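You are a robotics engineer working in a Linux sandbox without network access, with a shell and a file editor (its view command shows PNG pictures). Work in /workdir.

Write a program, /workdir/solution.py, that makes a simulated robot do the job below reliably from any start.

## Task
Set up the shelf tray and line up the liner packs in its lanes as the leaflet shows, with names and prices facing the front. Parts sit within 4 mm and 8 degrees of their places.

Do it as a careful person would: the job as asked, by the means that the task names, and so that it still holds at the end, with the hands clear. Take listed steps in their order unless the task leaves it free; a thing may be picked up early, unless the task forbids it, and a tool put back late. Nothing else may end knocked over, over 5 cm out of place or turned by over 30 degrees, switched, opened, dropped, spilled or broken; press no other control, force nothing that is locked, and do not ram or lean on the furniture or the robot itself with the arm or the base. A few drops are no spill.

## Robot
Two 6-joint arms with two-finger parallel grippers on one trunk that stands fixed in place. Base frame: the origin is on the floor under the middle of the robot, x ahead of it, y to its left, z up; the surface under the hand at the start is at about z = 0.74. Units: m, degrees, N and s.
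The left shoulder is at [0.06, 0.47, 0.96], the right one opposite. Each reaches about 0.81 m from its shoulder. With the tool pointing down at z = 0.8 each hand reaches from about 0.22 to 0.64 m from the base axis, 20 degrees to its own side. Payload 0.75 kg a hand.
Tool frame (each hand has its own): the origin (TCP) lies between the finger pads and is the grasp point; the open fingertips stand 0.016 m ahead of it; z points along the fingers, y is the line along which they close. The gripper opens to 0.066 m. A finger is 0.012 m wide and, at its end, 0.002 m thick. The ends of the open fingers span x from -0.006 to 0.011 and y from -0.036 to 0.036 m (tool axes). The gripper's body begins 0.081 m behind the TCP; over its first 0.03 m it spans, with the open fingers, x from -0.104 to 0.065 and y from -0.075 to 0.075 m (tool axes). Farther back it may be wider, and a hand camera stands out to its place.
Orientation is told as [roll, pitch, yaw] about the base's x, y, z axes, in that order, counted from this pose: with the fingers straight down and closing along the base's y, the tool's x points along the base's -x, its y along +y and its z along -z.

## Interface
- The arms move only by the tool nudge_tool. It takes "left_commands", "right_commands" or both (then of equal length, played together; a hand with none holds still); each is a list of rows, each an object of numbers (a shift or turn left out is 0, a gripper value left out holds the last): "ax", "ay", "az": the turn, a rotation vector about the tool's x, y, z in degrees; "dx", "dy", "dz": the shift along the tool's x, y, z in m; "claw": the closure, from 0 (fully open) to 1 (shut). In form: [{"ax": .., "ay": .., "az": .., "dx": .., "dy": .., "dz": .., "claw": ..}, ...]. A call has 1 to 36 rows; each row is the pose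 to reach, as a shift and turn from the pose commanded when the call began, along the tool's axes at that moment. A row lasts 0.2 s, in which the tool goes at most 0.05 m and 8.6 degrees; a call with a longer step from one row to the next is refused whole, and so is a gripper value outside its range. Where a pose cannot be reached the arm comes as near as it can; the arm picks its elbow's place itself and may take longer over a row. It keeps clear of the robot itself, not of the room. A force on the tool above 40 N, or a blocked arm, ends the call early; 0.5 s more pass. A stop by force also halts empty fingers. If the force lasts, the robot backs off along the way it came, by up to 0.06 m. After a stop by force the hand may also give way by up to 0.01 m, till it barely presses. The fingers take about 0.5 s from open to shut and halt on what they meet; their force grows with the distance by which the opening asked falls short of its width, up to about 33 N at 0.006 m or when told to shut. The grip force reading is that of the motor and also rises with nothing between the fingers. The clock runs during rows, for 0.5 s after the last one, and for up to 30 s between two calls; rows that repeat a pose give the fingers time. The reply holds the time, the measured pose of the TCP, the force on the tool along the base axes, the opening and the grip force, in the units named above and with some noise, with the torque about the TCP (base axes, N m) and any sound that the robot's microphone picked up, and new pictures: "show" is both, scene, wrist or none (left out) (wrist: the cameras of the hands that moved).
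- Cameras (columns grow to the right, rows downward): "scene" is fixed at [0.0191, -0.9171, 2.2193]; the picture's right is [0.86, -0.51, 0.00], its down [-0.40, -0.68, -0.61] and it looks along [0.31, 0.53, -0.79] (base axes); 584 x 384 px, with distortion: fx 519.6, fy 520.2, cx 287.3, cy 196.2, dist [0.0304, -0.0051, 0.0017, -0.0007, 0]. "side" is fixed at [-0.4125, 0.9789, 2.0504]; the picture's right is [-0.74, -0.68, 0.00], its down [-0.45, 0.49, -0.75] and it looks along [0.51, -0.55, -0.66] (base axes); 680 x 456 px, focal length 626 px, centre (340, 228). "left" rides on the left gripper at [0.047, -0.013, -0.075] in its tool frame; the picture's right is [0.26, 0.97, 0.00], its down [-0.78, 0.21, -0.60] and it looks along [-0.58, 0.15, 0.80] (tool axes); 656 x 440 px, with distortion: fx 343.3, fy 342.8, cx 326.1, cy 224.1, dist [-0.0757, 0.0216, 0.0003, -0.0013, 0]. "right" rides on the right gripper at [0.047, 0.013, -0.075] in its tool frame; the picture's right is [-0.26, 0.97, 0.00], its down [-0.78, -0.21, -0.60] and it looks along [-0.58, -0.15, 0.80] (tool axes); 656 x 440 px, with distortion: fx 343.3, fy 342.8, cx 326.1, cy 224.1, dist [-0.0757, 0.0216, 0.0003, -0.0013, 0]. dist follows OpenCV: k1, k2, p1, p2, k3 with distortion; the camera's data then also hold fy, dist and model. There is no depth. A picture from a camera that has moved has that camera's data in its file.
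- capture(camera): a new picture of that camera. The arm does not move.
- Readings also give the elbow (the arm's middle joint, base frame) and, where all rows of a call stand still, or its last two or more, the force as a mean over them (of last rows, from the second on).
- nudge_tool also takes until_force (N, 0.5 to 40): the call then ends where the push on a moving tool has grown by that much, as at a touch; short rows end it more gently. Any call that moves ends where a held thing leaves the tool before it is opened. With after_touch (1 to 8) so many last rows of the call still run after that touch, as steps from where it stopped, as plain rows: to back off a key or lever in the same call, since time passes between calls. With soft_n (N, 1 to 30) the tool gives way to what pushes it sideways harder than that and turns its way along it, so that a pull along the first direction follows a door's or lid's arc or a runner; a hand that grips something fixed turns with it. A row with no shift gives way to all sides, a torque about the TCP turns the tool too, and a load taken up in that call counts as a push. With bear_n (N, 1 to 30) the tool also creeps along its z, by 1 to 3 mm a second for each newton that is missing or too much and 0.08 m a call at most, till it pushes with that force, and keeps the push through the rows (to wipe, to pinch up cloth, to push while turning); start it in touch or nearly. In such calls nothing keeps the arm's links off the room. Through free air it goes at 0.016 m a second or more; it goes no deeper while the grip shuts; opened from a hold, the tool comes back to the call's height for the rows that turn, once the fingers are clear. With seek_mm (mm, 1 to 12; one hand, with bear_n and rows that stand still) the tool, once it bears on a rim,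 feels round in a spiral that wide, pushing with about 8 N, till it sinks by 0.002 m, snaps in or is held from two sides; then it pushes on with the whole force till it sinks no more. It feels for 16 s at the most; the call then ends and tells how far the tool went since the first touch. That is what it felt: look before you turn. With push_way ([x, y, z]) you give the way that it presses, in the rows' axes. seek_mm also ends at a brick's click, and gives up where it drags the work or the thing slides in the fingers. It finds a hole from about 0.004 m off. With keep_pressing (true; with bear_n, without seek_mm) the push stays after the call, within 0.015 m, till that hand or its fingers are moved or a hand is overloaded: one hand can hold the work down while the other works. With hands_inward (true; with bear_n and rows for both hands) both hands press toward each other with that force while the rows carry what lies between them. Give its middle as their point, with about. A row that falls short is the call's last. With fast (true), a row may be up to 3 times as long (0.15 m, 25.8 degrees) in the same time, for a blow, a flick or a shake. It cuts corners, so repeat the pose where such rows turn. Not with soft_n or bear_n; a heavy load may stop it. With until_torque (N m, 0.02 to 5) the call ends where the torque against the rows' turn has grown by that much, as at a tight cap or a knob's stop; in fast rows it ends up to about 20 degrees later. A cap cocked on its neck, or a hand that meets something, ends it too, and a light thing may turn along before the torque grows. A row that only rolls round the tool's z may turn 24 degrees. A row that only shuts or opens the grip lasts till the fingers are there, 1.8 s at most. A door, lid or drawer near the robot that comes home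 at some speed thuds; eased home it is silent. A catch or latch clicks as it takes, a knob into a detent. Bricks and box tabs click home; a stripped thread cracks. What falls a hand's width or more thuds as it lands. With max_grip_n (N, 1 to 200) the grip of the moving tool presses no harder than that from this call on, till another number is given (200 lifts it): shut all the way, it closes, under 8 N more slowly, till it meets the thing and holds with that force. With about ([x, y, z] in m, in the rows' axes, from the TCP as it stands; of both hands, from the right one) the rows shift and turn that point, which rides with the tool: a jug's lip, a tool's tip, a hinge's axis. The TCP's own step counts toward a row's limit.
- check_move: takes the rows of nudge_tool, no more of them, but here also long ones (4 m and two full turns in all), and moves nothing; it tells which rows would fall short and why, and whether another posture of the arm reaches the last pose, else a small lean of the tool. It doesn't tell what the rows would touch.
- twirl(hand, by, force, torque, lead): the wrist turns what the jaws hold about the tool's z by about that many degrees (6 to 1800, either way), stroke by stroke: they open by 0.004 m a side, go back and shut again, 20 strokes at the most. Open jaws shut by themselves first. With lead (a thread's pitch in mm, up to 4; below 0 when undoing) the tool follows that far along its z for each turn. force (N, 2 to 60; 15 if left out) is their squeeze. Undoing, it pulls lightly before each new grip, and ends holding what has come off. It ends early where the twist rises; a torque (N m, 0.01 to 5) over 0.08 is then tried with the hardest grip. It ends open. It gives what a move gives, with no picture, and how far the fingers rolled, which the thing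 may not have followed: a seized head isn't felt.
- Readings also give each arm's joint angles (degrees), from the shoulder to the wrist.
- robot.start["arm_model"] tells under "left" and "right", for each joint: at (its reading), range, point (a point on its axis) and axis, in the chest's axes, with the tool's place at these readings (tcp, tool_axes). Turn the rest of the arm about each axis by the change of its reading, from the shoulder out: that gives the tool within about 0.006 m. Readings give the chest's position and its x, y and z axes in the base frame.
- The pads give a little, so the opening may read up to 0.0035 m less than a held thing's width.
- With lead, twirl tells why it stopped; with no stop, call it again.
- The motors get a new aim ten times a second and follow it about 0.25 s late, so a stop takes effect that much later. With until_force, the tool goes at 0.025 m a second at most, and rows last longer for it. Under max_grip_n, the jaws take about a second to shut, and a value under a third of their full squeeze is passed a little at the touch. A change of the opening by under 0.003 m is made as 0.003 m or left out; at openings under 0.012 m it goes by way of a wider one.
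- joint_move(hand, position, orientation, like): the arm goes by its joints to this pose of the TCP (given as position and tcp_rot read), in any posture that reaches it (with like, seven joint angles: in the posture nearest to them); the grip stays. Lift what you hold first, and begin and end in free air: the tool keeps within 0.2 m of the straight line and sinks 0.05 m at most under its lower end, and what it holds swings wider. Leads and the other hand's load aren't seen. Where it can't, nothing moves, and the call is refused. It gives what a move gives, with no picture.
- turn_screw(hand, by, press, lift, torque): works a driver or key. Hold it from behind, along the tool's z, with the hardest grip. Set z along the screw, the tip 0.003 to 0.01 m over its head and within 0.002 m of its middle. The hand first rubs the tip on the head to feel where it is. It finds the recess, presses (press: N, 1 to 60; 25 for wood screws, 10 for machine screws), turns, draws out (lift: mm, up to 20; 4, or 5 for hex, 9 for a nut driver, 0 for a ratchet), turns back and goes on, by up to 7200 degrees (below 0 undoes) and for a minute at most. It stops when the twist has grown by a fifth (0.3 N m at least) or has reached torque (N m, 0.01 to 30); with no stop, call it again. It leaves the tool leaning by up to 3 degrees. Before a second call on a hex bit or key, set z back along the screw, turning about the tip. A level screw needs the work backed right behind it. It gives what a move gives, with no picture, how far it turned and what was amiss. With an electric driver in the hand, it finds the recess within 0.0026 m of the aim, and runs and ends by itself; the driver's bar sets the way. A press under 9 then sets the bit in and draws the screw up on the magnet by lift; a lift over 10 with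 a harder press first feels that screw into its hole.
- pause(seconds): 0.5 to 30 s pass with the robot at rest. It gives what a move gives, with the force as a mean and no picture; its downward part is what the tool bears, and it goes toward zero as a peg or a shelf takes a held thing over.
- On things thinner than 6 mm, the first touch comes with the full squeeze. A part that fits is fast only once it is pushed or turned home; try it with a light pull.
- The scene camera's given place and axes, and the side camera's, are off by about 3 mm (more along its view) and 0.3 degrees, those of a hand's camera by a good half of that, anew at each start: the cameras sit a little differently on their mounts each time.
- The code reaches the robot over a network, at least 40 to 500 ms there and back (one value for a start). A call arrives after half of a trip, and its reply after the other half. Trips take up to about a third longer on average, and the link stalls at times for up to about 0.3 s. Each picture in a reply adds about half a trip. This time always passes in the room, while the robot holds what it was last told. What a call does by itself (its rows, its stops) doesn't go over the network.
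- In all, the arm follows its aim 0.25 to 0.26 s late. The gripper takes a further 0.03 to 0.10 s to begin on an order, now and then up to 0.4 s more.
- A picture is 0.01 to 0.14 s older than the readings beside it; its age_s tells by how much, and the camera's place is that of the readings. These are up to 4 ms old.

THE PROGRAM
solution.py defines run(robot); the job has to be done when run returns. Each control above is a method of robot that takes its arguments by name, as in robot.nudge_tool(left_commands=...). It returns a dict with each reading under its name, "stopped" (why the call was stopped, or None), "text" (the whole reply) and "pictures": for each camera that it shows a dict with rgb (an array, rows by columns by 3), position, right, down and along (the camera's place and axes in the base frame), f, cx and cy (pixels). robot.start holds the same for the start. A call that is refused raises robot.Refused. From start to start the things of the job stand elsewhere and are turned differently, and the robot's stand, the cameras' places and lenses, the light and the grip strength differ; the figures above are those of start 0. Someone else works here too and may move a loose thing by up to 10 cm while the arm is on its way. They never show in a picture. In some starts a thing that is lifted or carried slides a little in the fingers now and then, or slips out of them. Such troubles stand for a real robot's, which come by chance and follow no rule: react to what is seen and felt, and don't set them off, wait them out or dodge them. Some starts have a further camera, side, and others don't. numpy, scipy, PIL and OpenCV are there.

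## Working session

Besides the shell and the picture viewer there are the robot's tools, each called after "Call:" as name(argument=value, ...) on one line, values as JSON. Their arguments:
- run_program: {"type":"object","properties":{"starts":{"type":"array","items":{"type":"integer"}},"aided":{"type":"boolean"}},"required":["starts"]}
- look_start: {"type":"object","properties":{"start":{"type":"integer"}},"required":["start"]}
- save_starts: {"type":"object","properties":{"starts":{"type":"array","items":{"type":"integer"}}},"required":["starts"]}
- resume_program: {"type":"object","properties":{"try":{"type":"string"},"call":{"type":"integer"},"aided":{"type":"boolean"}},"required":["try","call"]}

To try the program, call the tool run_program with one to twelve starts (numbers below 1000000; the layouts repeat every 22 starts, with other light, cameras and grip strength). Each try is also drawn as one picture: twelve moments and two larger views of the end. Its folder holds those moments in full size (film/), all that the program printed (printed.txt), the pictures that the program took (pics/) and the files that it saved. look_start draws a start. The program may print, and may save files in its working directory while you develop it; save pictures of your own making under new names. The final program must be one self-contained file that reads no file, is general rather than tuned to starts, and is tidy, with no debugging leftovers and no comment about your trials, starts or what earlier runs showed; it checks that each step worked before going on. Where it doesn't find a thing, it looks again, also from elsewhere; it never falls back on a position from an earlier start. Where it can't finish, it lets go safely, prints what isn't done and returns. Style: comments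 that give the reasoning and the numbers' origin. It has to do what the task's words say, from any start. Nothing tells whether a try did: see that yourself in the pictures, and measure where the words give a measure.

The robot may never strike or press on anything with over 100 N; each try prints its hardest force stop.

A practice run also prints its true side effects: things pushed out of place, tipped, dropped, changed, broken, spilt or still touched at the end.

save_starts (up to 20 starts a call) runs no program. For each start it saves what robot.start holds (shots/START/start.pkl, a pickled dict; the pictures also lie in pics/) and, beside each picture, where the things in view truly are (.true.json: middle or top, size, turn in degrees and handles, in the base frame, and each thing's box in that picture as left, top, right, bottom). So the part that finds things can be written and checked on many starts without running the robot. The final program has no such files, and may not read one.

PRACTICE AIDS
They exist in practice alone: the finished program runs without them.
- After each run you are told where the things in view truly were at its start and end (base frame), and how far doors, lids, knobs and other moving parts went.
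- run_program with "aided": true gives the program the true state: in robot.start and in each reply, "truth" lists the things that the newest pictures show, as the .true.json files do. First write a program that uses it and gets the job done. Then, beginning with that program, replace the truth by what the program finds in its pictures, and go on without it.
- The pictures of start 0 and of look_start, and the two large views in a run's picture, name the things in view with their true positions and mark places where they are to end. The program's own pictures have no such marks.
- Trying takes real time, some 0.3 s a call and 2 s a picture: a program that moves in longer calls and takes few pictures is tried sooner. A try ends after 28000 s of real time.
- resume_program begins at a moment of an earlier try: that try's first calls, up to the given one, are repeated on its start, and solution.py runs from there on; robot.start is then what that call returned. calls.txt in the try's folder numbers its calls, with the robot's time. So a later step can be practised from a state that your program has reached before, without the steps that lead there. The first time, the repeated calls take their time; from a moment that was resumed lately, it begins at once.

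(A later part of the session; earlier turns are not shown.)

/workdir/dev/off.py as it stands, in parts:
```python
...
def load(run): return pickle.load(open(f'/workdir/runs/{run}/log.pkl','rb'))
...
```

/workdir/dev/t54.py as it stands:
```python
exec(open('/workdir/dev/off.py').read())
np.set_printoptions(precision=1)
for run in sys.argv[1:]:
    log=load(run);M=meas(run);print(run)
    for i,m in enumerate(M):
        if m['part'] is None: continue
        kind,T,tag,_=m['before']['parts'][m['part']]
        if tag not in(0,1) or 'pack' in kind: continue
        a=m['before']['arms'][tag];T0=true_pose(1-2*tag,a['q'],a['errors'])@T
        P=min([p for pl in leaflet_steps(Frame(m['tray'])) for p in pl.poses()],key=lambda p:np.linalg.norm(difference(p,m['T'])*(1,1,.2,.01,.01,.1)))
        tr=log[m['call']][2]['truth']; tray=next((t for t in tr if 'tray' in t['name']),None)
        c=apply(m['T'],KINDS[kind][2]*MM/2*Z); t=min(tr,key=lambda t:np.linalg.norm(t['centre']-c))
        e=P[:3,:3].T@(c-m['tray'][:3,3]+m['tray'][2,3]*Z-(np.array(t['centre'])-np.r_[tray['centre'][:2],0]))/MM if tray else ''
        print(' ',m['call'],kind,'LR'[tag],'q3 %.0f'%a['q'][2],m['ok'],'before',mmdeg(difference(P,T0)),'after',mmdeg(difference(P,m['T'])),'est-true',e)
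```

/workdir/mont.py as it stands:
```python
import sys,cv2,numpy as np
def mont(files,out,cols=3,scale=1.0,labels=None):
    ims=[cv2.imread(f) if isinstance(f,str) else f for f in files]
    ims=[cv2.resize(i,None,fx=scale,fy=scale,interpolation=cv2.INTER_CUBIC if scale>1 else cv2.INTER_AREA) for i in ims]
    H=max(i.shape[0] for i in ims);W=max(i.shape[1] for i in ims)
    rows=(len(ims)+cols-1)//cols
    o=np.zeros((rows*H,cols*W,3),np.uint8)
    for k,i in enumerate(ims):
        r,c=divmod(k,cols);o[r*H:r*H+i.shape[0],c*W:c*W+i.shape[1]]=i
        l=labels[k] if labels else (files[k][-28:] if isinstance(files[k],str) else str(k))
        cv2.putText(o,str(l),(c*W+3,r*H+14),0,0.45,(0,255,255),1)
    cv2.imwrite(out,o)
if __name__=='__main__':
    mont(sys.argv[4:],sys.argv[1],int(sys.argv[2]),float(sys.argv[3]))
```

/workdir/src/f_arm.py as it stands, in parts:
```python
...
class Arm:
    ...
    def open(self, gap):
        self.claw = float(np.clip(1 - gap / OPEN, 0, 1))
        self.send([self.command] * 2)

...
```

```bash
cd /workdir; cat mk.sh; cat dev/harness.py 2>/dev/null || ls dev; cat dev/off.py; cat dev/ed.py; cat dev/plan2.py
```

```text
#!/bin/bash
# mk.sh 'python text defining run'
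cd /workdir; cat src/[a-z]_*.py dev/harness.py > solution.py; echo "$1" >> solution.py; python3 -c "import ast;ast.parse(open('solution.py').read())"


# ================================================================ dev harness
import pickle, time, os, glob, traceback
np.set_printoptions(precision=1, suppress=True, linewidth=200)
def mmdeg(x): return np.r_[np.asarray(x)[:3]/MM,np.asarray(x)[3:]/DEG]
class EndOfLog(BaseException): pass
class Logged:
    """Wraps the robot: replays the first calls from a log, records the rest."""
    def __init__(s, robot, replay=None, n=0):
        s.robot=robot; s.log=[]; s.old=[]; s.Refused=robot.Refused if robot else type('Refused',(Exception,),{})
        if replay:
            d=pickle.load(open(f'/workdir/runs/{replay}/log.pkl','rb')); s.start=s.thaw(d[0][2]); s.old=d[1:n+1]; s.log=[d[0]]
        else:
            s.start=robot.start; s.log=[('start',{},s.freeze(robot.start))]
        s.last=s.start
    def freeze(s,r):
        return dict(r,text=r.get('text','')[-700:] if r.get('stopped') or 'sound' in r.get('text','') else '',pictures={k:dict(p,rgb=cv2.imencode('.png',np.asarray(p['rgb']))[1]) for k,p in r.get('pictures',{}).items()})
    def thaw(s,r): return dict(r,pictures={k:dict(p,rgb=cv2.imdecode(p['rgb'],1)) for k,p in r['pictures'].items()})
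    def __getattr__(s,name):
        def call(**kw):
            k=len(s.log)-1
            if k<len(s.old):
                n0,kw0,r=s.old[k]
                if n0!=name or set(kw0)!=set(kw) or any(len(kw0[a])!=len(kw[a]) for a in kw if a.endswith('commands')): print('REPLAY DIVERGES at',k+1,n0,name); raise EndOfLog
                s.log.append(s.old[k]); r=s.thaw(r); s.last=dict(s.last,**r); return r
            if s.robot is None: raise EndOfLog
            r=getattr(s.robot,name)(**kw); s.log.append((name,kw,s.freeze(r))); s.last=dict(s.last,**r)
            if r.get('stopped'): print(f'  !! call {k+1} stopped:',r['stopped'])
            for line in r['text'].split('\n'):
                if 'sound' in line or 'short' in line or 'reach' in line: print(f'  !! call {k+1}:',line[:200])
            return r
        return call
DEV=dict(robot=None,quiet=0,draw=None)
def main(r): real_run(r)
real_run=globals().get('run')
def ncall(): return len(DEV['robot'].log)-1
def say(*a):
    if ncall()>=DEV['quiet']: print(f'[{ncall()}]',*a,flush=True)
def brief(a):
    if isinstance(a,Arm): return a.name[0].upper()
    if isinstance(a,(Part,Place)): return a.kind+str(np.r_[a.world()[:3,3]/MM,yaw_of(a.world())].round().astype(int).tolist()).replace(' ','')
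    return None
def spy(cls,name,after=None,before=None):
    f=getattr(cls,name)
    def g(self,*a,**k):
        if before: before(self,*a,**k)
        r=f(self,*a,**k)
        if after: after(r,self,*a,**k)
        return r
    setattr(cls,name,g)
def truth_of(part):
    c=apply(part.world(),part.height/2*Z); T=[t for t in DEV['robot'].last.get('truth',[]) if part.kind.split()[-1] in t['name']]
    if not T: return ''
    t=min(T,key=lambda t:np.linalg.norm(t['centre']-c)); return f"true-est {(t['centre']-c)/MM} yaw {t['yaw']} tilt {t['tilt']}"
def fit_done(r,self,view,things,scene,frame,prior,least=.6):
    what=things[0].kind if isinstance(things[0],Part) else 'tray' if len(things)==1 else 'fingers'
    say(f'    fit {what} {"ok" if self.good else "BAD"} {self.share:.2f} n={self.count} moved',mmdeg(self.moved),'sd',mmdeg(np.sqrt(np.diag(self.covariance)))) if DEV.get('fits') or (not self.good and DEV.get('bad')) else None
    if DEV['draw'] and ncall()>=DEV['quiet']: DEV['draw'](view,self,what)
spy(Fit,'__init__',fit_done)
spy(Job,'locate_tray',lambda r,s: say('tray at',s.tray.T[:2,3]/MM,yaw_of(s.tray.T)))
spy(Job,'calibrate',lambda r,s,a: say('calibrated',a.name,a.errors[:6],a.errors[6:9]/MM,'mount',mmdeg(difference(camera_mount(a.side),a.mount))))
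spy(Job,'survey',lambda r,s,*a,**k: say('survey ->',len(s.parts),'missing',s.missing()))
spy(Job,'drag_tray',lambda r,s,goal,*a,**k: say('tray off goal by',mmdeg(difference(goal,s.tray.T))))
spy(Job,'measure',lambda r,s,v,arm,p: say('   measure',arm.name[0],r,brief(p),'held' if p.parent in[a.tool for a in s.arms] else '',truth_of(p)) if DEV.get('more') or not r else None)
def grip_text(G): return f'tip {apply(G,TIP)/MM} tilt {np.degrees(np.arctan2(G[0,2],-G[2,2])):.0f} lean {np.degrees(np.arcsin(G[2,1])):.0f} cam {G[2,0]:.1f}'
spy(Job,'grasp',before=lambda s,arm,p,G: say('grasp',brief(arm),brief(p),grip_text(G)),after=lambda r,s,arm,p,G: say('  picked',r,'gap',round(arm.gap/MM,1)) if DEV.get('more') or not r else None)
spy(Job,'put',before=lambda s,arm,p,g: say(' put at',(inv(s.tray.T)@g)[:3,3]/MM,grip_text(inv(p.T))))
spy(Job,'release',lambda r,s,arm,p,T: say('  released',brief(p),truth_of(p) if p in s.parts else 'LOST'))
def fill_done(r,s,pl):
    if ncall()>DEV.get('fill0',0): say('DONE',pl.kind,mmdeg(pl.offset(pl.part)),truth_rel(pl),'t',DEV['robot'].last['time'])
spy(Job,'fill',fill_done,lambda s,pl: DEV.update(fill0=ncall()))
spy(Arm,'line',lambda r,s,T,*a,**k: say('      line',s.name[0],'z %.0f'%((apply(T,TIP)[2]-MAT_TOP)/MM),'miss',s.miss(T,TIP)/MM,rotvec(s.tool.T[:3,:3]@T[:3,:3].T)/DEG,'F',DEV['robot'].last[s.name+'_force']) if DEV.get('lines') else None)
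def dev_run(robot,main,replay=None,n=0,**opts):
    DEV.update(opts); DEV['robot']=r=Logged(robot,replay,n); DEV['quiet']=opts.get('quiet',n); t0=time.process_time()
    try: main(r)
    except EndOfLog: print('end of log')
    except Exception: traceback.print_exc(file=__import__('sys').stdout)
    finally:
        print('calls',ncall(),'time',r.last['time'],'cpu',round(time.process_time()-t0))
        if robot: pickle.dump(r.log,open('log.pkl','wb')); pickle.dump(DEV.get('meas',[]),open('meas.pkl','wb'))
def save_cal(job): pickle.dump([(a.errors,a.doubt,a.mount) for a in job.arms]+[job.home],open('cal.pkl','wb'))
def save_fit(view,fit,what):
    im=(255*(np.clip(view.rgb[...,::-1],0,255)/255.)**0.7).astype('uint8').copy(); o=fit.outline
    T=fit.frame.T; fit.frame.T=fit.start@step(fit.moved)
    if len(o.thing):
        m=o.misfit() if hasattr(o,'edge') and len(o.edge)==len(o.thing) else None
        for i,p in enumerate(view.project(o.points())):
            c=(0,255,255) if m is None else ((0,255,0) if abs(m[i])<1.2 and o.clarity[i]>0.3 else (0,0,255))
            cv2.circle(im,tuple(np.round(p*16).astype(int)),14,c,-1,cv2.LINE_AA,4)
    fit.frame.T=T; cv2.putText(im,f'{what} {fit.share:.2f} {fit.count}',(5,40),0,.7,(0,255,255),2)
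    DEV['nfit']=DEV.get('nfit',0)+1; os.makedirs('fits',exist_ok=True); cv2.imwrite(f'fits/{ncall():04d}_{DEV["nfit"]:03d}_{what.replace(" ","")}.jpg',im)
ARM_STATE='errors doubt mount bias drag claw command command_known q gap'.split()
def checkpoint(job):
    if any(a.held for a in job.arms): return
    d=dict(arms=[{k:getattr(a,k) for k in ARM_STATE} for a in job.arms],tray=job.tray.T,mat=job.mat.world(),home=job.home,
           parts=[(p.kind,p.world(),p.parent is job.tray,p.shape is SHAPES[p.kind,True]) for p in job.parts],
           places=[job.parts.index(p.part) if p.part else None for p in job.places])
    os.makedirs('states',exist_ok=True); pickle.dump(d,open(f'states/{ncall()}.pkl','wb'))
def restore(r,run,n):
    """The job as it stood after call n of a try."""
    job=Job(r); d=pickle.load(open(f'/workdir/runs/{run}/states/{n}.pkl','rb'))
    r.log=pickle.load(open(f'/workdir/runs/{run}/log.pkl','rb'))[:n+1]
    for a,s in zip(job.arms,d['arms']): a.__dict__.update(s); a.tool.T=a.pose_at(a.q)
    job.tray.T,job.home=d['tray'],d['home']; job.mat.put(d['mat'])
    for kind,T,inside,standing in d['parts']:
        p=Part(kind,T,standing); p.put(T,job.tray if inside else None); job.parts.append(p)
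    for p,k in zip(job.places,d['places']): p.part=None if k is None else job.parts[k]
    return job
spy(Job,'prepare',lambda r,s: save_cal(s))
def inspected(r,s,places):
    for pl in places:
        if pl.part: say('INSPECT',pl.kind,pl.filled(),mmdeg(pl.offset(pl.part)),truth_rel(pl))
spy(Job,'inspect',inspected)
spy(Job,'free_hands',before=lambda s: say('FREE HANDS after',repr(__import__('sys').exc_info()[1])))
spy(Job,'forget',before=lambda s,p: say('FORGET',brief(p),'held' if p in[a.held for a in s.arms] else ''))
def truth_rel(pl):
    # the true offset of the nearest thing of that kind from the place, in the tray's frame, from the newest pictures
    seen={};tray=None
    for n,kw,r in DEV['robot'].log[::-1]:
        if not r.get('pictures') or not r.get('truth'): continue
        tray=tray or next((t for t in r['truth'] if 'tray' in t['name']),None)
        if not tray: continue
        T=flat(*tray['centre'][:2],MAT_TOP,tray['yaw']+90)@pl.T; c=apply(T,KINDS[pl.kind][2]*MM/2*Z)
        for t in r['truth']:
            if pl.kind.split()[-1] in t['name'] and np.linalg.norm(t['centre']-c)<.02: return f"TRUE {(T[:3,:3].T@(t['centre']-c))/MM} yaw {t['yaw']} tilt {t['tilt']}"
    return ''
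for _n in ('fill','pull_tray','push_tray','prepare','inspect'): spy(Job,_n,lambda r,s,*a: checkpoint(s))
def snapshot(job):
    tag=lambda p: 'tray' if p.parent is job.tray else None if p.parent is None else [a.tool for a in job.arms].index(p.parent)
    return dict(arms=[{k:getattr(a,k) for k in ('errors','mount','q','gap')} for a in job.arms],tray=job.tray.T,mat=job.mat.world(),home=job.home,
                parts=[(p.kind,p.T,tag(p),p.shape is SHAPES[p.kind,True]) for p in job.parts],places=[job.parts.index(p.part) if p.part in job.parts else None for p in job.places])
def m0(s,v,arm,p=None): DEV.setdefault('meas',[]).append(dict(call=ncall(),arm=s.arms.index(arm),part=s.parts.index(p) if p in s.parts else None,before=snapshot(s),by=__import__('sys')._getframe(2).f_code.co_name))
def m1(r,s,v,arm,p=None): DEV['meas'][-1].update(ok=bool(r),tray=s.tray.T,T=p.world() if p else None)
spy(Job,'measure',m1,m0); spy(Job,'see_tray',m1,m0)
# offline helper: exec src + harness
exec(open('/workdir/dev/vz.py').read())
exec(open('/workdir/dev/harness.py').read())
def load(run): return pickle.load(open(f'/workdir/runs/{run}/log.pkl','rb'))
def thaw(r): return Logged.thaw(None,r)
def calibrated(run):
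    """A job after locate_tray and calibration, replayed."""
    r=Logged(None,run,10**6); DEV['robot']=r; DEV['quiet']=10**6
    job=Job(r); c=pickle.load(open('/workdir/dev/cal009.pkl' if run=='009_start0' else f'/workdir/runs/{run}/cal.pkl','rb'))
    job.tray.T=job.home=c[2]; job.mat.put(job.tray.T@shift(2*MM))
    for a,x in zip(job.arms,c): a.errors,a.doubt,a.mount=x
    return job,r
def views(job,log,a,b):
    for k in range(a,min(b,len(log))):
        n,kw,r=log[k]
        for arm in job.arms:
            if arm.name+'_position' in r: arm.read(r)
        if n=='capture' and kw['camera'] in('left','right'):
            arm=job.arms[kw['camera']=='right']; p=thaw(r)['pictures'][arm.name]
            arm.read_pose(shift(*-arm.camera_shift)@camera_pose(p)@inv(camera_mount(arm.side)))
            yield k,arm,arm.view(p)
def true_plates(job):
    T=job.home
    L=[('divider',38,-160,0),('divider',38,-210,0),('divider',38,-260,0),('back plate',38,-313.5,0),('fence',38,-370,0),('rose ticket',-132,-200,-90),('plain ticket',-132,-310,-90)]
    return [Part(k,T@flat(x*MM,y*MM,0,a)) for k,x,y,a in L]
def commands(log):
    """(k, side, command rows in joints, q before, q after, reply)"""
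    at={};q={}
    def rd(r,h,s): return solve(s,pose(Rotation.from_euler("xyz", r[h + "_tcp_rot"], degrees=True).as_matrix() @ DOWN,r[h+'_position']))
    for k,(n,kw,r) in enumerate(log):
        for h,s in (('left',1),('right',-1)):
            if h+'_position' not in r: continue
            new=rd(r,h,s)
            if n=='joint_move' and kw['hand']==h:
                at[h]=pose(Rotation.from_euler("xyz", kw['orientation'], degrees=True).as_matrix() @ DOWN,kw['position'])
            if n=='nudge_tool' and h+'_commands' in kw:
                Ts=[at[h]@step(np.array([row.get(c,0) for c in ("dx", "dy", "dz", "ax", "ay", "az")])*(1,1,1,DEG,DEG,DEG)) for row in kw[h+'_commands']]
                yield k,s,np.array([solve(s,at[h])]+[solve(s,T) for T in Ts]),q[h],new,r
                at[h]=Ts[-1] if not r['stopped'] else chain(s,new)[2]
            q[h]=new
def jac(s,q):
    T=chain(s,q)[2];J=[]
    for e in np.eye(6):
        U=chain(s,q+1e-4*e)[2];J.append(np.r_[U[:3,3]-T[:3,3],rotvec(U[:3,:3]@T[:3,:3].T)]/(1e-4*DEG))
    return np.array(J).T
def plot(x,y,c=None,title='',W=400,H=300):
    im=np.full((H,W,3),255,'uint8');x=np.asarray(x,float);y=np.asarray(y,float)
    if not len(x): return im
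    lo=np.array([x.min(),y.min()]);hi=np.array([x.max(),y.max()])+1e-9
    P=lambda a,b:(int(30+(a-lo[0])/(hi[0]-lo[0])*(W-40)),int(H-20-(b-lo[1])/(hi[1]-lo[1])*(H-45)))
    cv2.line(im,P(lo[0],0),P(hi[0],0),(200,200,200));cv2.line(im,P(0,lo[1]),P(0,hi[1]),(200,200,200))
    pal=[(255,0,0),(0,0,255),(0,160,0),(0,160,255),(200,0,200),(0,0,0)]
    for i in range(len(x)): cv2.circle(im,P(x[i],y[i]),2,pal[int(c[i])%6 if c is not None else 0],-1)
    cv2.putText(im,f'x {lo[0]:.2f}..{hi[0]:.2f}  y {lo[1]:.2f}..{hi[1]:.2f}',(30,H-4),0,.45,(0,0,0));cv2.putText(im,title,(60,14),0,.5,(0,0,0))
    return im
def torques(s,q,r):
    h='left' if s>0 else 'right'; J=jac(s,q); T=chain(s,q)[2]
    Jw=J[:3]+np.cross(J[3:].T,-HAND*T[:3,2]).T
    return np.r_[(Jw.T@r[h+'_force'])[:3],(J[3:].T@r[h+'_torque'])[3:]]
def at(run,n,state=None):
    """job restored from a checkpoint, arms at their readings of call n; returns job, log"""
    r=Logged(None,run,0); DEV['robot']=r; DEV['quiet']=10**6
    job=restore(r,run,state or n); log=load(run)
    return job,log
def view_at(job,log,n):
    k=max(k for k in range(n) if 'left_position' in log[k][2]); job.arms[0].read(log[k][2])
    return next(views(job,log,n,n+1))[1:]
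def meas(run): return pickle.load(open(f'/workdir/runs/{run}/meas.pkl','rb'))
def rebuild(log,m):
    """(job, arm, view, part) just before a logged measurement"""
    r=Logged.__new__(Logged); r.robot=None; r.log=log[:m['call']+1]; r.old=[]; r.Refused=Exception; r.start=r.last=thaw(log[0][2]); DEV['robot']=r; DEV['quiet']=10**6
    job=Job(r); d=m['before']
    for a,s in zip(job.arms,d['arms']): a.__dict__.update(s); a.tool.T=a.pose_at(a.q)
    job.tray.T,job.home=d['tray'],d['home']; job.mat.put(d['mat'])
    for kind,T,tag,standing in d['parts']:
        p=Part(kind,T,standing); p.parent=job.tray if tag=='tray' else None if tag is None else job.arms[tag].tool; job.parts.append(p)
        if tag in (0,1): job.arms[tag].held=p
    for p,k in zip(job.places,d['places']): p.part=None if k is None else job.parts[k]
    arm=job.arms[m['arm']]; k=max(k for k in range(m['call']+1) if log[k][0]=='capture' and log[k][1]['camera']==arm.name)
    job.truth=log[k][2]['truth']
    return job,arm,arm.view(thaw(log[k][2])['pictures'][arm.name]),None if m['part'] is None else job.parts[m['part']]
def true_of(job,part):
    c=apply(part.world(),part.height/2*Z); T=[t for t in job.truth if part.kind.split()[-1] in t['name']]
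    return min(T,key=lambda t:np.linalg.norm(t['centre']-c)) if T else None
def true_tray(job): return next((t for t in job.truth if 'tray' in t['name']),None)
def sub(f,a,b,n=1):
    f='/workdir/'+f; s=open(f).read(); assert s.count(a)==n or (n==0 and a in s),(f,a,s.count(a)); open(f,'w').write(s.replace(a,b))
def between(f,a,b,new):
    """replaces from the start of a up to (not including) b; b=None: to the end"""
    f='/workdir/'+f; s=open(f).read(); assert s.count(a)==1,(f,a,s.count(a)); i=s.index(a); j=len(s) if b is None else s.index(b,i+len(a))
    open(f,'w').write(s[:i]+new+s[j:])
exec(open('/workdir/dev/fake.py').read().split("if __name__")[0])
r=DEV['robot']=Logged(Fake());job=Job(r)
for a in job.arms: a.jump(job.rest(a))
for y0 in(.05,0,-.05):
    world(job,y0);print('y0',y0)
    for name,s,g,H in (('pull',job.home,job.home@shift(-PULL),[(grip((-0.1, 0, 9 * MM), t, 0, f),t,f) for t in (-16,-22, -28) for f in (0, 180)]),('push',job.home@shift(-PULL),job.home,[(grip((-0.149, 0, 6 * MM), t, 0, f),t,f) for t in (-8,-12,-16,-20) for f in (0, 180)])):
        for a in job.arms: print(name,a.name,[(t,f,round(float(job.effort(a,s@G)+job.effort(a,g@G)),1)) for G,t,f in H])
    for a in job.arms:
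        t0=time.time();q=job.viewpoint(a,job.tray_points(),.27,lambda s:3*(1+s[:,2]));print(time.time()-t0,q,(a.pose_at(q)@a.mount)[:3,3]/MM)
```

```bash
cd /workdir; cat dev/fake.py; cat dev/plan1.py; cat dev/vz.py; ls shots | head -30; cat shots/1/pics/*scene*.true.json | head -c 1200; ls runs | tail -20
```

```text
"""A kinematic stand-in for smoke tests: no pictures worth anything."""
import pickle,sys,time
exec(open('/workdir/solution.py').read())
class Fake:
    Refused=type('Refused',(Exception,),{})
    def __init__(s):
        s.start=pickle.load(open('/workdir/shots/0/start.pkl','rb'));s.r=dict(s.start)
        s.T={h:pose(Rotation.from_euler('xyz',s.r[h+'_tcp_rot'],degrees=True).as_matrix()@DOWN,s.r[h+'_position']) for h in('left','right')}
    def out(s,cam=None):
        for h,T in s.T.items(): s.r[h+'_position']=T[:3,3].tolist();s.r[h+'_tcp_rot']=Rotation.from_matrix(T[:3,:3]@DOWN).as_euler('xyz',degrees=True).tolist()
        return dict(s.r,stopped=None,text='',pictures={cam:s.start['pictures'][cam]} if cam else {})
    def joint_move(s,hand,position,orientation,like): s.T[hand]=pose(Rotation.from_euler('xyz',orientation,degrees=True).as_matrix()@DOWN,position);return s.out()
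    def capture(s,camera): return s.out(camera)
    def nudge_tool(s,**k):
        for h in s.T:
            if h+'_commands' in k:
                r=k[h+'_commands'][-1];s.T[h]=s.T[h]@step(np.array([r[a] for a in('dx','dy','dz','ax','ay','az')])*(1,1,1,DEG,DEG,DEG));s.r[h+'_finger_gap']=.066*(1-r['claw'])
        return s.out()
def world(job,y0,yaws=None):
    job.tray.T=job.home=shift(.55,y0,MAT_TOP);job.mat.put(shift(.552,y0,MAT_TOP))
    job.parts=[Part(k,flat(.588,y0-y,MAT_TOP)) for k,y in(('divider',.16),('divider',.21),('divider',.26),('back plate',.3135),('fence',.37))]
    job.parts+=[Part(k+' ticket',flat(.418,y0-y,MAT_TOP,-90)) for k,y in(('rose',.2),('plain',.31))]
    pos=[(x,y) for x in(.448,.553,.658) for y in(.165,.27,.375)][:8]
    job.parts+=[Part(('rose','plain')[i%2]+' pack',flat(x,y0+y,MAT_TOP,-90 if yaws is None else yaws[i])) for i,(x,y) in enumerate(pos)]
if __name__=='__main__':
    r=DEV['robot']=Logged(Fake());job=Job(r)
    for a in job.arms: a.jump(job.rest(a))
    import kin
    q=np.array([20,30,70,25,50,-40.]);print(chain(-1,q)[2][:3,3]/MM,kin.fk('right',q)[0]/MM,solve(-1,chain(-1,q)[2]))
    exec(open('/workdir/dev/arm0.py').read().split('class Arm')[0].replace('def play','def kin_play'),kin.__dict__);print(np.array(play(-1,q))*10,np.array(kin.kin_play('right',q))*10)
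    print((SIGHTS@AIM)[[0,1,12,60]]*10)
    for y0 in(.05,0,-.05):
        world(job,y0,np.random.default_rng(1).uniform(-180,180,8) if y0==0 else None);job.tray.T=job.home@shift(-PULL);print('y0',y0)
        for pl in job.places: pl.part=None
        for pl in job.places:
            if pl.kind=='fence': job.tray.T=job.home
            t0=time.time();out=[]
            for hop in range(4):
                taken=[p.part for p in job.places]
                ch=[pl.part] if pl.part else [p for p in job.parts if p.kind==pl.kind and p not in taken]
                (c,arm,G,dest),p=min(((job.plan(p,pl),p) for p in ch),key=lambda o:o[0][0])
                if c==np.inf: out.append('NONE '+brief(p));break
                out.append(f'{brief(p) if not hop else ""} {c:.1f} {brief(arm)} {grip_text(G)[:-8]}');pl.part=p;p.put(dest,job.tray)
                if pl.holds(p):break
            print(round(time.time()-t0,1),*out)
exec(open('/workdir/dev/fake.py').read().split("if __name__")[0])
r=DEV['robot']=Logged(Fake());job=Job(r)
for a in job.arms: a.jump(job.rest(a))
for y0 in(.05,0,-.05):
    world(job,y0,np.random.default_rng(1).uniform(-180,180,8) if y0==0 else None);job.tray.T=job.home@shift(-PULL);print('y0',y0)
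    for pl in job.places: pl.part=None
    for pl in job.places:
        if pl.kind=='fence': job.tray.T=job.home
        t0=time.time();out=[]
        for hop in range(4):
            taken=[p.part for p in job.places]
            ch=[pl.part] if pl.part else [p for p in job.parts if p.kind==pl.kind and p not in taken]
            (c,arm,G,dest),p=min(((job.plan(p,pl),p) for p in ch),key=lambda o:o[0][0])
            if c==np.inf: out.append('NONE '+brief(p));break
            q3=min(arm.joints(shift(z=z)@T@G)[2] for T in(p.world(),dest) for z in(0,LIFT))
            out.append(f'{brief(p) if not hop else ""} {c:.1f} {brief(arm)} {grip_text(G)[:-8]} q3 {q3:.0f} |');pl.part=p;p.put(dest,job.tray)
            if pl.filled(25):
                p.put(min(pl.poses(),key=lambda T:abs(difference(T,p.world())[5])),job.tray);break
        print(round(time.time()-t0,1),*out)
import sys,pickle,time,glob,json,os
sys.path[:0]=['/workdir','/workdir/dev']
from mont import mont
for _f in sorted(glob.glob('/workdir/src/[a-z]_*.py')): exec(compile(open(_f).read(),_f,'exec'),globals())
np.set_printoptions(precision=2,suppress=True,linewidth=220)
def draw(view,outl=None,s=1,extra=(),wire=()):
    im=cv2.resize((255*(np.clip(view.rgb[...,::-1],0,255)/255.)**0.7).astype('uint8'),None,fx=s,fy=s,interpolation=cv2.INTER_CUBIC)
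    im[cv2.resize((~view.free).astype('uint8'),None,fx=s,fy=s,interpolation=cv2.INTER_NEAREST)>0,0]=120
    for o in (outl if isinstance(outl,list) else [outl]):
      if o is not None and len(o.thing):
        m=o.misfit() if hasattr(o,'edge') else None
        for i,p in enumerate(view.project(o.points())):
            c=(0,255,255) if m is None else ((0,255,0) if abs(m[i])<1.2 and o.clarity[i]>0.3 else (0,0,255))
            cv2.circle(im,tuple(np.round((p*s+(s-1)/2)*16).astype(int)),14,c,-1,cv2.LINE_AA,4)
    for P in list(extra)+[apply(t.world(),t.shape.samples) for t in wire]:
        for p in view.project(P):
            if abs(p).max()<2000: cv2.circle(im,tuple(np.round((p*s+(s-1)/2)*16).astype(int)),14,(0,255,255),-1,cv2.LINE_AA,4)
    return im
def mmdeg(x): return np.r_[np.asarray(x)[:3]/MM,np.asarray(x)[3:]/DEG]
0
1
10
11
12
13
14
15
16
17
18
19
2
3
4
5
6
7
8
9
{"time_s": 0.0, "things": [{"name": "lane divider", "centre": [0.588, -0.16, 0.769], "size": [0.003, 0.245, 0.042], "yaw": -90.0, "tilt": 0, "foot_top_z": [0.748, 0.79], "box": [236, 160, 322, 196]}, {"name": "lane divider", "centre": [0.588, -0.21, 0.769], "size": [0.003, 0.245, 0.042], "yaw": -90.0, "tilt": 0, "foot_top_z": [0.748, 0.79], "box": [245, 152, 328, 186]}, {"name": "lane divider", "centre": [0.588, -0.26, 0.769], "size": [0.003, 0.245, 0.042], "yaw": -90.0, "tilt": 0, "foot_top_z": [0.748, 0.79], "box": [254, 144, 336, 171]}, {"name": "tall back plate", "centre": [0.588, -0.314, 0.783], "size": [0.192, 0.003, 0.07], "yaw": 0.0, "tilt": 2, "foot_top_z": [0.748, 0.818], "box": [270, 128, 333, 162]}, {"name": "low front fence", "centre": [0.588, -0.37, 0.767], "size": [0.192, 0.003, 0.038], "yaw": 0.0, "tilt": 0, "foot_top_z": [0.748, 0.786], "box": [279, 130, 317, 139]}, {"name": "plain liner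 pack", "centre": [0.656, 0.391, 0.778], "size": [0.073, 0.051, 0.059], "yaw": 136.0, "tilt": 0, "foot_top_z": [0.748, 0.807], "box": [87, 295, 126, 350]}, {"name": "plain liner pack", "centre": [0.658, 0.165, 0.778], "size": [0.073, 0.051, 0.059], "yaw": -86.0, "tilt": 0, "foot_top011_start0
012_start0
013_start0
014_start0
015_start0
016_start0
017_start0
018_start0
019_start0
020_start1
020_start11
020_start2
020_start3
021_start2
022_start1
022_start2
022_start3
022_start4
022_start5
022_start6
```

```bash
cd /workdir; cat dev/pics.py; grep -n "FORGET\|left the tool\|survey" runs/020_start11/printed.txt runs/022_start5/printed.txt runs/022_start6/printed.txt | head -20; ls runs/020_start11 runs/020_start11/states; python3 - <<'E'
import pickle
for run in ['022_start5','022_start6']:
    log=pickle.load(open(f'/workdir/runs/{run}/log.pkl','rb'))
    last={}
    import numpy as np
    print(run,[ (t['name'][:5],np.round(t['centre'],3).tolist(),t['yaw']) for t in log[0][2]['truth'] if 'pack' in t['name']])
E
```

```text
# pics.py RUN cols scale calls... -> v/a.png
import sys,pickle,cv2,numpy as np
sys.path.insert(0,'/workdir'); from mont import mont
log=pickle.load(open(f'/workdir/runs/{sys.argv[1]}/log.pkl','rb')); ims=[];L=[]
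for k in map(int,sys.argv[4:]):
    for n,p in log[k][2]['pictures'].items():
        im=cv2.imdecode(p['rgb'],1)[...,::-1]; ims.append((255*(im/255.)**0.75).astype('uint8')); L.append(f'{k} {n}')
mont(ims,'/workdir/v/a.png',int(sys.argv[2]),float(sys.argv[3]),L)
runs/020_start11/printed.txt:39:[71] survey -> 19 missing []
runs/020_start11/printed.txt:67:  !! call 277 stopped: stopped in row 9 (left hand): the held thing left the tool; the commanded pose is now the measured one
runs/020_start11/printed.txt:68:[277] FORGET plain pack[448,221,836,-93] held
runs/020_start11/printed.txt:74:[287] FORGET plain pack[551,224,748,-90] 
runs/020_start11/printed.txt:81:[295] FORGET plain pack[445,223,748,-93] 
runs/020_start11/printed.txt:88:[303] FORGET plain pack[551,224,748,-89] 
runs/020_start11/printed.txt:95:[311] FORGET plain pack[446,223,748,-93] 
runs/020_start11/printed.txt:97:[313] survey -> 16 missing []
runs/020_start11/printed.txt:108:[357] FORGET plain pack[453,-1,753,-91] 
runs/020_start11/printed.txt:110:[360] survey -> 16 missing []
runs/020_start11/printed.txt:121:[405] FORGET plain pack[452,-4,753,-89] 
runs/020_start11/printed.txt:123:[408] survey -> 16 missing []
runs/022_start5/printed.txt:24:[68] survey -> 15 missing []
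runs/022_start5/printed.txt:56:[258] FORGET plain pack[441,318,748,-93] 
runs/022_start5/printed.txt:58:[260] survey -> 15 missing []
runs/022_start5/printed.txt:60:  !! call 270 stopped: stopped in row 6 (left hand): the held thing left the tool; the commanded pose is now the measured one
runs/022_start5/printed.txt:61:[270] FORGET plain pack[433,415,821,-95] held
runs/022_start5/printed.txt:62:[274] survey -> 15 missing []
runs/022_start6/printed.txt:28:[64] survey -> 15 missing []
runs/022_start6/printed.txt:71:  !! call 401 stopped: stopped in row 7 (left hand): the held thing left the tool; the commanded pose is now the measured one
runs/020_start11:
cal.pkl
calls.txt
film
film.png
fits
log.pkl
pics
printed.txt
solution.py
states

runs/020_start11/states:
116.pkl
152.pkl
175.pkl
209.pkl
267.pkl
71.pkl
90.pkl
022_start5 [('plain', [0.658, 0.425, 0.778], -86.0), ('plain', [0.64, 0.22, 0.778], 49.0), ('plain', [0.553, 0.329, 0.778], -44.0), ('plain', [0.448, 0.32, 0.778], -93.0), ('rose ', [0.675, 0.312, 0.778], -169.0), ('rose ', [0.553, 0.425, 0.778], -92.0), ('rose ', [0.553, 0.215, 0.778], -91.0), ('rose ', [0.448, 0.215, 0.778], -96.0)]
022_start6 [('plain', [0.658, 0.425, 0.778], -86.0), ('plain', [0.658, 0.215, 0.778], -86.0), ('plain', [0.553, 0.32, 0.778], -90.0), ('plain', [0.448, 0.32, 0.778], -93.0), ('rose ', [0.658, 0.32, 0.778], -96.0), ('rose ', [0.553, 0.425, 0.778], -92.0), ('rose ', [0.572, 0.226, 0.778], -149.0), ('rose ', [0.448, 0.215, 0.778], -96.0)]
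```

```bash
cd /workdir; python3 - <<'E'
import pickle
log=pickle.load(open('/workdir/runs/020_start11/log.pkl','rb'))
print([(k,kw['camera'][0]) for k,(n,kw,r) in enumerate(log) if n=='capture' and 270<k<320])
E
python3 dev/pics.py 020_start11 2 1.0 280 284 286 292
```

```text
[(273, 'l'), (281, 'l'), (283, 'l'), (285, 'l'), (287, 'l'), (289, 'l'), (291, 'l'), (293, 'l'), (295, 'l'), (297, 'l'), (299, 'l'), (301, 'l'), (303, 'l'), (305, 'l'), (307, 'l'), (309, 'l'), (311, 'l'), (313, 'l'), (315, 'l'), (319, 'l')]Traceback (most recent call last):
  File "/workdir/dev/pics.py", line 8, in <module>
    mont(ims,'/workdir/v/a.png',int(sys.argv[2]),float(sys.argv[3]),L)
    ~~~~^^^^^^^^^^^^^^^^^^^^^^^^^^^^^^^^^^^^^^^^^^^^^^^^^^^^^^^^^^^^^^
  File "/workdir/mont.py", line 5, in mont
    H=max(i.shape[0] for i in ims);W=max(i.shape[1] for i in ims)
ValueError: max() iterable argument is empty
```

```bash
cd /workdir; python3 dev/pics.py 020_start11 2 1.0 273 281 283 289
```

```text
(no output)
```

View /workdir/v/a.png

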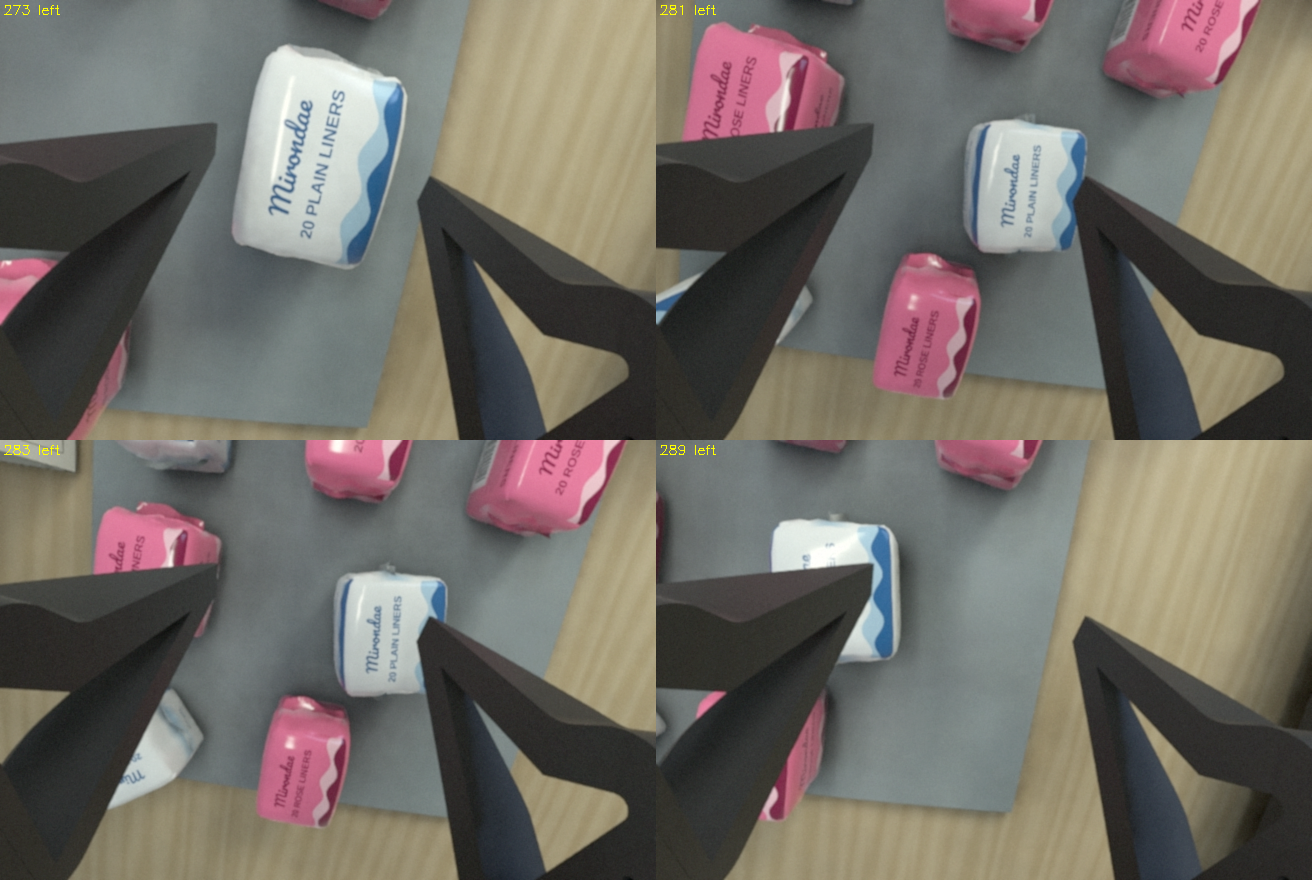

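```bash
cd /workdir; grep -h "INSPECT\|DONE" runs/022_start*/printed.txt | grep -v pack | cut -c1-170 | awk '{$1="";print}' | sort -s -k2,3 | grep -v "DONE divider" | head -60; grep -h "DONE divider" runs/022_start*/printed.txt | cut -c1-150 | head -8
```

```text
 DONE back plate [-0.7 0.7 0. -0.3 0. -0. ] t 496.1
 DONE back plate [ 1. 1.6 0.1 0.4 0. -0. ] t 443.5
 INSPECT back plate True [0.8 1.1 0.1 3.9 0. 0. ] TRUE [-2. 2.1 0.5] yaw 90.0 tilt 5
 INSPECT back plate False [ 1.2 2.7 0.3 3.3 0. -0.1] TRUE [-1. -1.9 0.5] yaw 90.0 tilt 0
 DONE back plate [ 0. -0.7 0.1 2.4 0. -0.2] t 460.9
 INSPECT back plate True [-0. 1.4 0.2 3.6 -0. 0.2] TRUE [-1. 1.1 0.5] yaw 90.0 tilt 5
 INSPECT back plate True [-0.2 2.7 0.3 2.6 -0. 0.4] TRUE [-0. -1.9 0.5] yaw 90.0 tilt 0
 DONE back plate [ 0.3 0.1 0.1 1.1 -0. 0. ] t 391.8
 INSPECT back plate True [ 0.4 1.6 0.1 3.2 -0. 0.6] TRUE [1. 1.1 0.5] yaw 90.0 tilt 5
 INSPECT back plate True [ 0.6 2.3 0.1 2.2 -0. -0.1] TRUE [-0. -0.9 0.5] yaw 90.0 tilt 0
 DONE back plate [ 0. 0.5 0.1 1.3 -0. -0. ] t 387.5
 INSPECT back plate True [-0.1 0.9 0.1 3.5 -0. 0.1] TRUE [-1. 2.1 0.5] yaw 90.0 tilt 5
 DONE back plate [-0.1 0.2 0.1 1.2 -0. 0.2] t 395.7
 INSPECT divider True [ 0.4 1.3 0.1 1.6 -0. 0.2] TRUE [ 0. -0.4 0.5] yaw -90.0 tilt 0
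 INSPECT divider True [ 0.6 -1.1 -0. -1.4 0. 0.1] TRUE [1. 2. 0.5] yaw -90.0 tilt 5
 INSPECT divider True [-0.1 -1.2 0.1 -1.1 -0. -0. ] TRUE [0. 1.4 0.5] yaw -90.0 tilt 0
 INSPECT divider True [ 0.4 1.3 0.1 1.6 -0. 0.2] TRUE [-2. -0.4 0.5] yaw -90.0 tilt 0
 INSPECT divider True [ 0.6 -1.1 -0. -1.4 0. 0.1] TRUE [-1. 0. 0.5] yaw -90.0 tilt 0
 INSPECT divider True [-0.1 -1.2 0.1 -1.1 -0. -0. ] TRUE [-2. 0.4 0.5] yaw -90.0 tilt 0
 INSPECT divider True [ 0.8 1.2 0.1 1.2 -0. 0.1] TRUE [ 0. -0.4 0.5] yaw -90.0 tilt 0
 INSPECT divider True [ 0.4 -1.2 0. 2.6 0. 0.1] TRUE [0. 1. 0.5] yaw -90.0 tilt 5
 INSPECT divider True [ 0.3 -1.6 0.1 -2.7 -0. 0.1] TRUE [-1. 0.4 0.5] yaw -90.0 tilt 0
 INSPECT divider True [ 0.8 1.2 0.1 1.2 -0. 0.1] TRUE [ 0. -0.4 0.5] yaw -90.0 tilt 0
 INSPECT divider True [ 0.4 -1.2 0. 2.6 0. 0.1] TRUE [ 0. -1. 0.5] yaw -90.0 tilt 0
 INSPECT divider True [ 0.3 -1.6 0.1 -2.7 -0. 0.1] TRUE [-2. 0.4 0.5] yaw -90.0 tilt 0
 INSPECT divider True [ 0.5 1.2 0.1 1.6 -0. 0.2] TRUE [ 1. -0.4 0.5] yaw -90.0 tilt 0
 INSPECT divider True [-0.5 -0.9 -0. -1.3 -0. 0.1] TRUE [-1. 1. 0.5] yaw -90.0 tilt 0
 INSPECT divider True [ 0.1 -1. 0.1 3.4 0. 0. ] TRUE [-1. -0.6 0.5] yaw -90.0 tilt 5
 INSPECT divider True [ 0.5 1.2 0.1 1.6 -0. 0.2] TRUE [ 0. -0.4 0.5] yaw -90.0 tilt 0
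 INSPECT divider True [-0.5 -0.9 -0. -1.3 -0. 0.1] TRUE [-1. 1. 0.5] yaw -90.0 tilt 0
 INSPECT divider True [ 0.1 -1. 0.1 3.4 0. 0. ] TRUE [-1. 1.4 0.5] yaw -90.0 tilt 0
 INSPECT divider True [ 0.2 1.3 0. 1.5 -0. 0.2] TRUE [ 0. -0.4 0.5] yaw -90.0 tilt 0
 INSPECT divider True [ 0.4 -1.1 -0. -1.6 0. 0.1] TRUE [1. 1. 0.5] yaw -90.0 tilt 0
 INSPECT divider True [ 0.5 -1.1 -0. -1.4 0. 0.1] TRUE [2. 1.4 0.5] yaw -90.0 tilt 0
 INSPECT fence True [ 0.9 -1.2 3.1 -0.1 0. 0. ] TRUE [-1. 1. 0.5] yaw 90.0 tilt 4
 INSPECT fence True [ 0.8 -1.3 3.1 0.6 0. 0. ] TRUE [-1. 1. 0.5] yaw 90.0 tilt 5
 INSPECT fence True [ 0.2 -1.3 3.1 -0.2 -0. -0. ] TRUE [-1. 2. 0.5] yaw 90.0 tilt 5
 DONE fence [ 1.6 -1.5 3.1 -3.7 0. 0.2] TRUE [-1. -1. 0.5] yaw 90.0 tilt 5 t 1607.9
 DONE fence [ 1.1 -1.2 3.1 -3.3 0. 0.1] TRUE [-1. -1. 0.5] yaw 90.0 tilt 5 t 1940.7
 DONE fence [ 0.8 -1.8 3.1 -3.7 0. 0.2] TRUE [-1. -0. 0.5] yaw 90.0 tilt 5 t 1653.7
 DONE plain ticket [-0.2 0.7 -0. 1.2 0. -0.1] TRUE [-0.8 -0.2 0.5] yaw -90.0 tilt 0 t 1668.1
 INSPECT plain ticket True [-0.5 0.4 -0. -0. 0. -0.2] TRUE [-0.8 -0.2 0.5] yaw -90.0 tilt 0
 DONE plain ticket [ 0.3 0.8 0. 1.1 0. -0. ] TRUE [-0.8 0.8 0.5] yaw -90.0 tilt 0 t 2023.2
 INSPECT plain ticket True [ 0.1 1. 0. 0.9 0. -0.1] TRUE [-0.8 0.8 0.5] yaw -90.0 tilt 0
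 DONE plain ticket [-0.2 0.1 0. 0.7 -0. -0.1] TRUE [-0.8 0.8 0.5] yaw -90.0 tilt 0 t 1799.3
 INSPECT plain ticket True [-0.4 0.3 0. 0.3 -0. -0.2] TRUE [-0.8 0.8 0.5] yaw -90.0 tilt 0
 DONE rose ticket [ 0.1 0.1 0. -0.4 -0. -0.2] TRUE [-0.2 -0.2 0.5] yaw -90.0 tilt 0 t 1729.9
 INSPECT rose ticket True [-1.2 -0.2 -0. 3.3 -0. -0. ] TRUE [-0.2 -0.2 0.5] yaw -90.0 tilt 0
 DONE rose ticket [ 0.4 0.3 0. 1.4 -0. 0.4] TRUE [-1.2 -0.2 0.5] yaw -90.0 tilt 0 t 2112.5
 INSPECT rose ticket True [-0.7 0.3 0. 4.1 0. 0.3] TRUE [-1.2 -0.2 0.5] yaw -90.0 tilt 0
 DONE rose ticket [-0.1 -0.1 -0.5 -0.9 0.1 -0.1] TRUE [-1.2 0.8 0.5] yaw -90.0 tilt 0 t 1864.8
 INSPECT rose ticket True [-0.4 -0.3 -0.5 -0.6 0.1 -0.2] TRUE [-1.2 0.8 0.5] yaw -90.0 tilt 0
[231] DONE divider [-0.5  1.2  0.   1.7 -0.   0. ] TRUE [-0.5 -0.3  0.5] yaw -91.0 tilt 0 t 633.1
[263] DONE divider [-0.1 -1.2  0.1  2.7 -0.  -0.1] TRUE [ 0.1 -0.9  0.5] yaw -91.0 tilt 5 t 717.4
[290] DONE divider [ 1.  -1.3  0.1 -2.1 -0.  -0.1] TRUE [0.6 1.5 0.5] yaw -91.0 tilt 0 t 784.5
[213] DONE divider [ 0.4  1.3  0.1  1.6 -0.   0.2] TRUE [ 0.  -0.4  0.5] yaw -90.0 tilt 0 t 588.5
[241] DONE divider [ 0.6 -1.1 -0.  -1.4  0.   0.1] TRUE [1.  1.  0.5] yaw -90.0 tilt 0 t 658.8
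[264] DONE divider [-0.1 -1.2  0.1 -1.1 -0.  -0. ] TRUE [0.  0.4 0.5] yaw -90.0 tilt 0 t 717.4
[229] DONE divider [ 0.8  1.2  0.1  1.2 -0.   0.1] TRUE [ 0.  -0.4  0.5] yaw -90.0 tilt 0 t 635.2
[254] DONE divider [ 0.4 -1.2  0.   2.6  0.   0.1] TRUE [ 0.  -1.   0.5] yaw -90.0 tilt 5 t 705.3
```

```bash
cd /workdir; cat t53.py; cat t54.py; grep -h "INSPECT" runs/022_start[234]/printed.txt | grep pack | cut -c1-150 | awk '{$1="";$2="";print}' | head -24
```

```text
  plain pack True [ 1.1 -0.5 0. -0.1 0. 0.7] TRUE [-0.8 -1. 1. ] yaw -89.0 tilt 0
  plain pack True [-0.3 -1.3 0.5 -0.1 -0. -0.3] TRUE [-1.8 -1.8 1. ] yaw -89.0 tilt 0
  plain pack True [ 0.1 -0.3 0.8 -0.2 0.1 -0.1] TRUE [-0.8 0.4 1. ] yaw -90.0 tilt 0
  plain pack True [-0.9 0.3 0.5 -0.1 0.1 -0.4] TRUE [-1.8 -0.4 1. ] yaw -89.0 tilt 0
  rose pack True [ 0.9 0.3 0. -0.1 0.1 1. ] TRUE [-1.2 0. 1. ] yaw -90.0 tilt 0
  rose pack True [-0.2 -0.2 -0. -0.1 0. -0.1] TRUE [-2.2 -0.8 1. ] yaw -90.0 tilt 0
  rose pack True [-1.1 -0.8 0.1 -0.1 0. 0.2] TRUE [-3.2 -0.6 1. ] yaw -89.0 tilt 0
  rose pack True [-0.4 -0.1 0.6 -0.2 0. 0.3] TRUE [-1.2 0.6 1. ] yaw -89.0 tilt 0
  plain pack True [ 1.4 -1.7 0.1 -0. -0. 1.4] TRUE [ 1.2 -3. 1. ] yaw -89.0 tilt 0
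  plain pack True [-0.2 -2.8 0.2 0. 0. 0.6] TRUE [-0.8 -3.8 1. ] yaw -90.0 tilt 0
  plain pack True [ 0.4 -1.3 0.6 -0.1 0. -0. ] TRUE [-0.8 -1.6 1. ] yaw -90.0 tilt 0
  plain pack True [-0.5 -1.2 0.6 -0.1 -0. -0.2] TRUE [-1.8 -1.4 1. ] yaw -90.0 tilt 0
  rose pack True [ 1.3 -1.2 -0.2 -0.1 -0. 0.6] TRUE [-0.2 -3. 1. ] yaw -90.0 tilt 0
  rose pack True [-0.6 -1.6 -0.2 -0.1 0.1 0.7] TRUE [-2.2 -2.8 1. ] yaw -90.0 tilt 0
  rose pack True [-1.3 -0.8 -0.1 -0.1 0. 0. ] TRUE [-3.2 -2.6 1. ] yaw -90.0 tilt 0
  rose pack True [-0.5 -0.2 0.1 -0.1 0. 0.3] TRUE [-2.2 -1.4 1. ] yaw -90.0 tilt 0
  plain pack True [ 0.4 -0.8 -0.6 -0. -0.2 0.2] TRUE [-0.8 -1. 1. ] yaw -90.0 tilt 0
  plain pack True [ 0.1 -0.1 -0.7 -0. -0.2 0. ] TRUE [-0.8 -0.8 1. ] yaw -89.0 tilt 0
  plain pack True [ 0.5 -1.2 -0.8 -0. -0.2 0.1] TRUE [-0.8 -1.6 1. ] yaw -90.0 tilt 0
  plain pack True [-0.5 -1. 0.1 -0.1 -0.2 -0.3] TRUE [-0.8 -0.4 1. ] yaw -90.0 tilt 0
  rose pack True [-0. -0.4 -0.2 0. -0.1 0.1] TRUE [-2.2 -1. 1. ] yaw -90.0 tilt 0
  rose pack True [ 1.1 -0.6 -0.5 -0.1 -0.1 0.5] TRUE [-1.2 -0.8 1. ] yaw -89.0 tilt 0
  rose pack True [-0.1 0.2 -0.6 0. -0.1 -0.5] TRUE [-2.2 0.4 1. ] yaw -90.0 tilt 0
  rose pack True [ 0.9 -1.1 -0.5 0. -0.2 -0.5] TRUE [-1.2 -0.4 1. ] yaw -90.0 tilt 0cat: t53.py: No such file or directory
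cat: t54.py: No such file or directory
```

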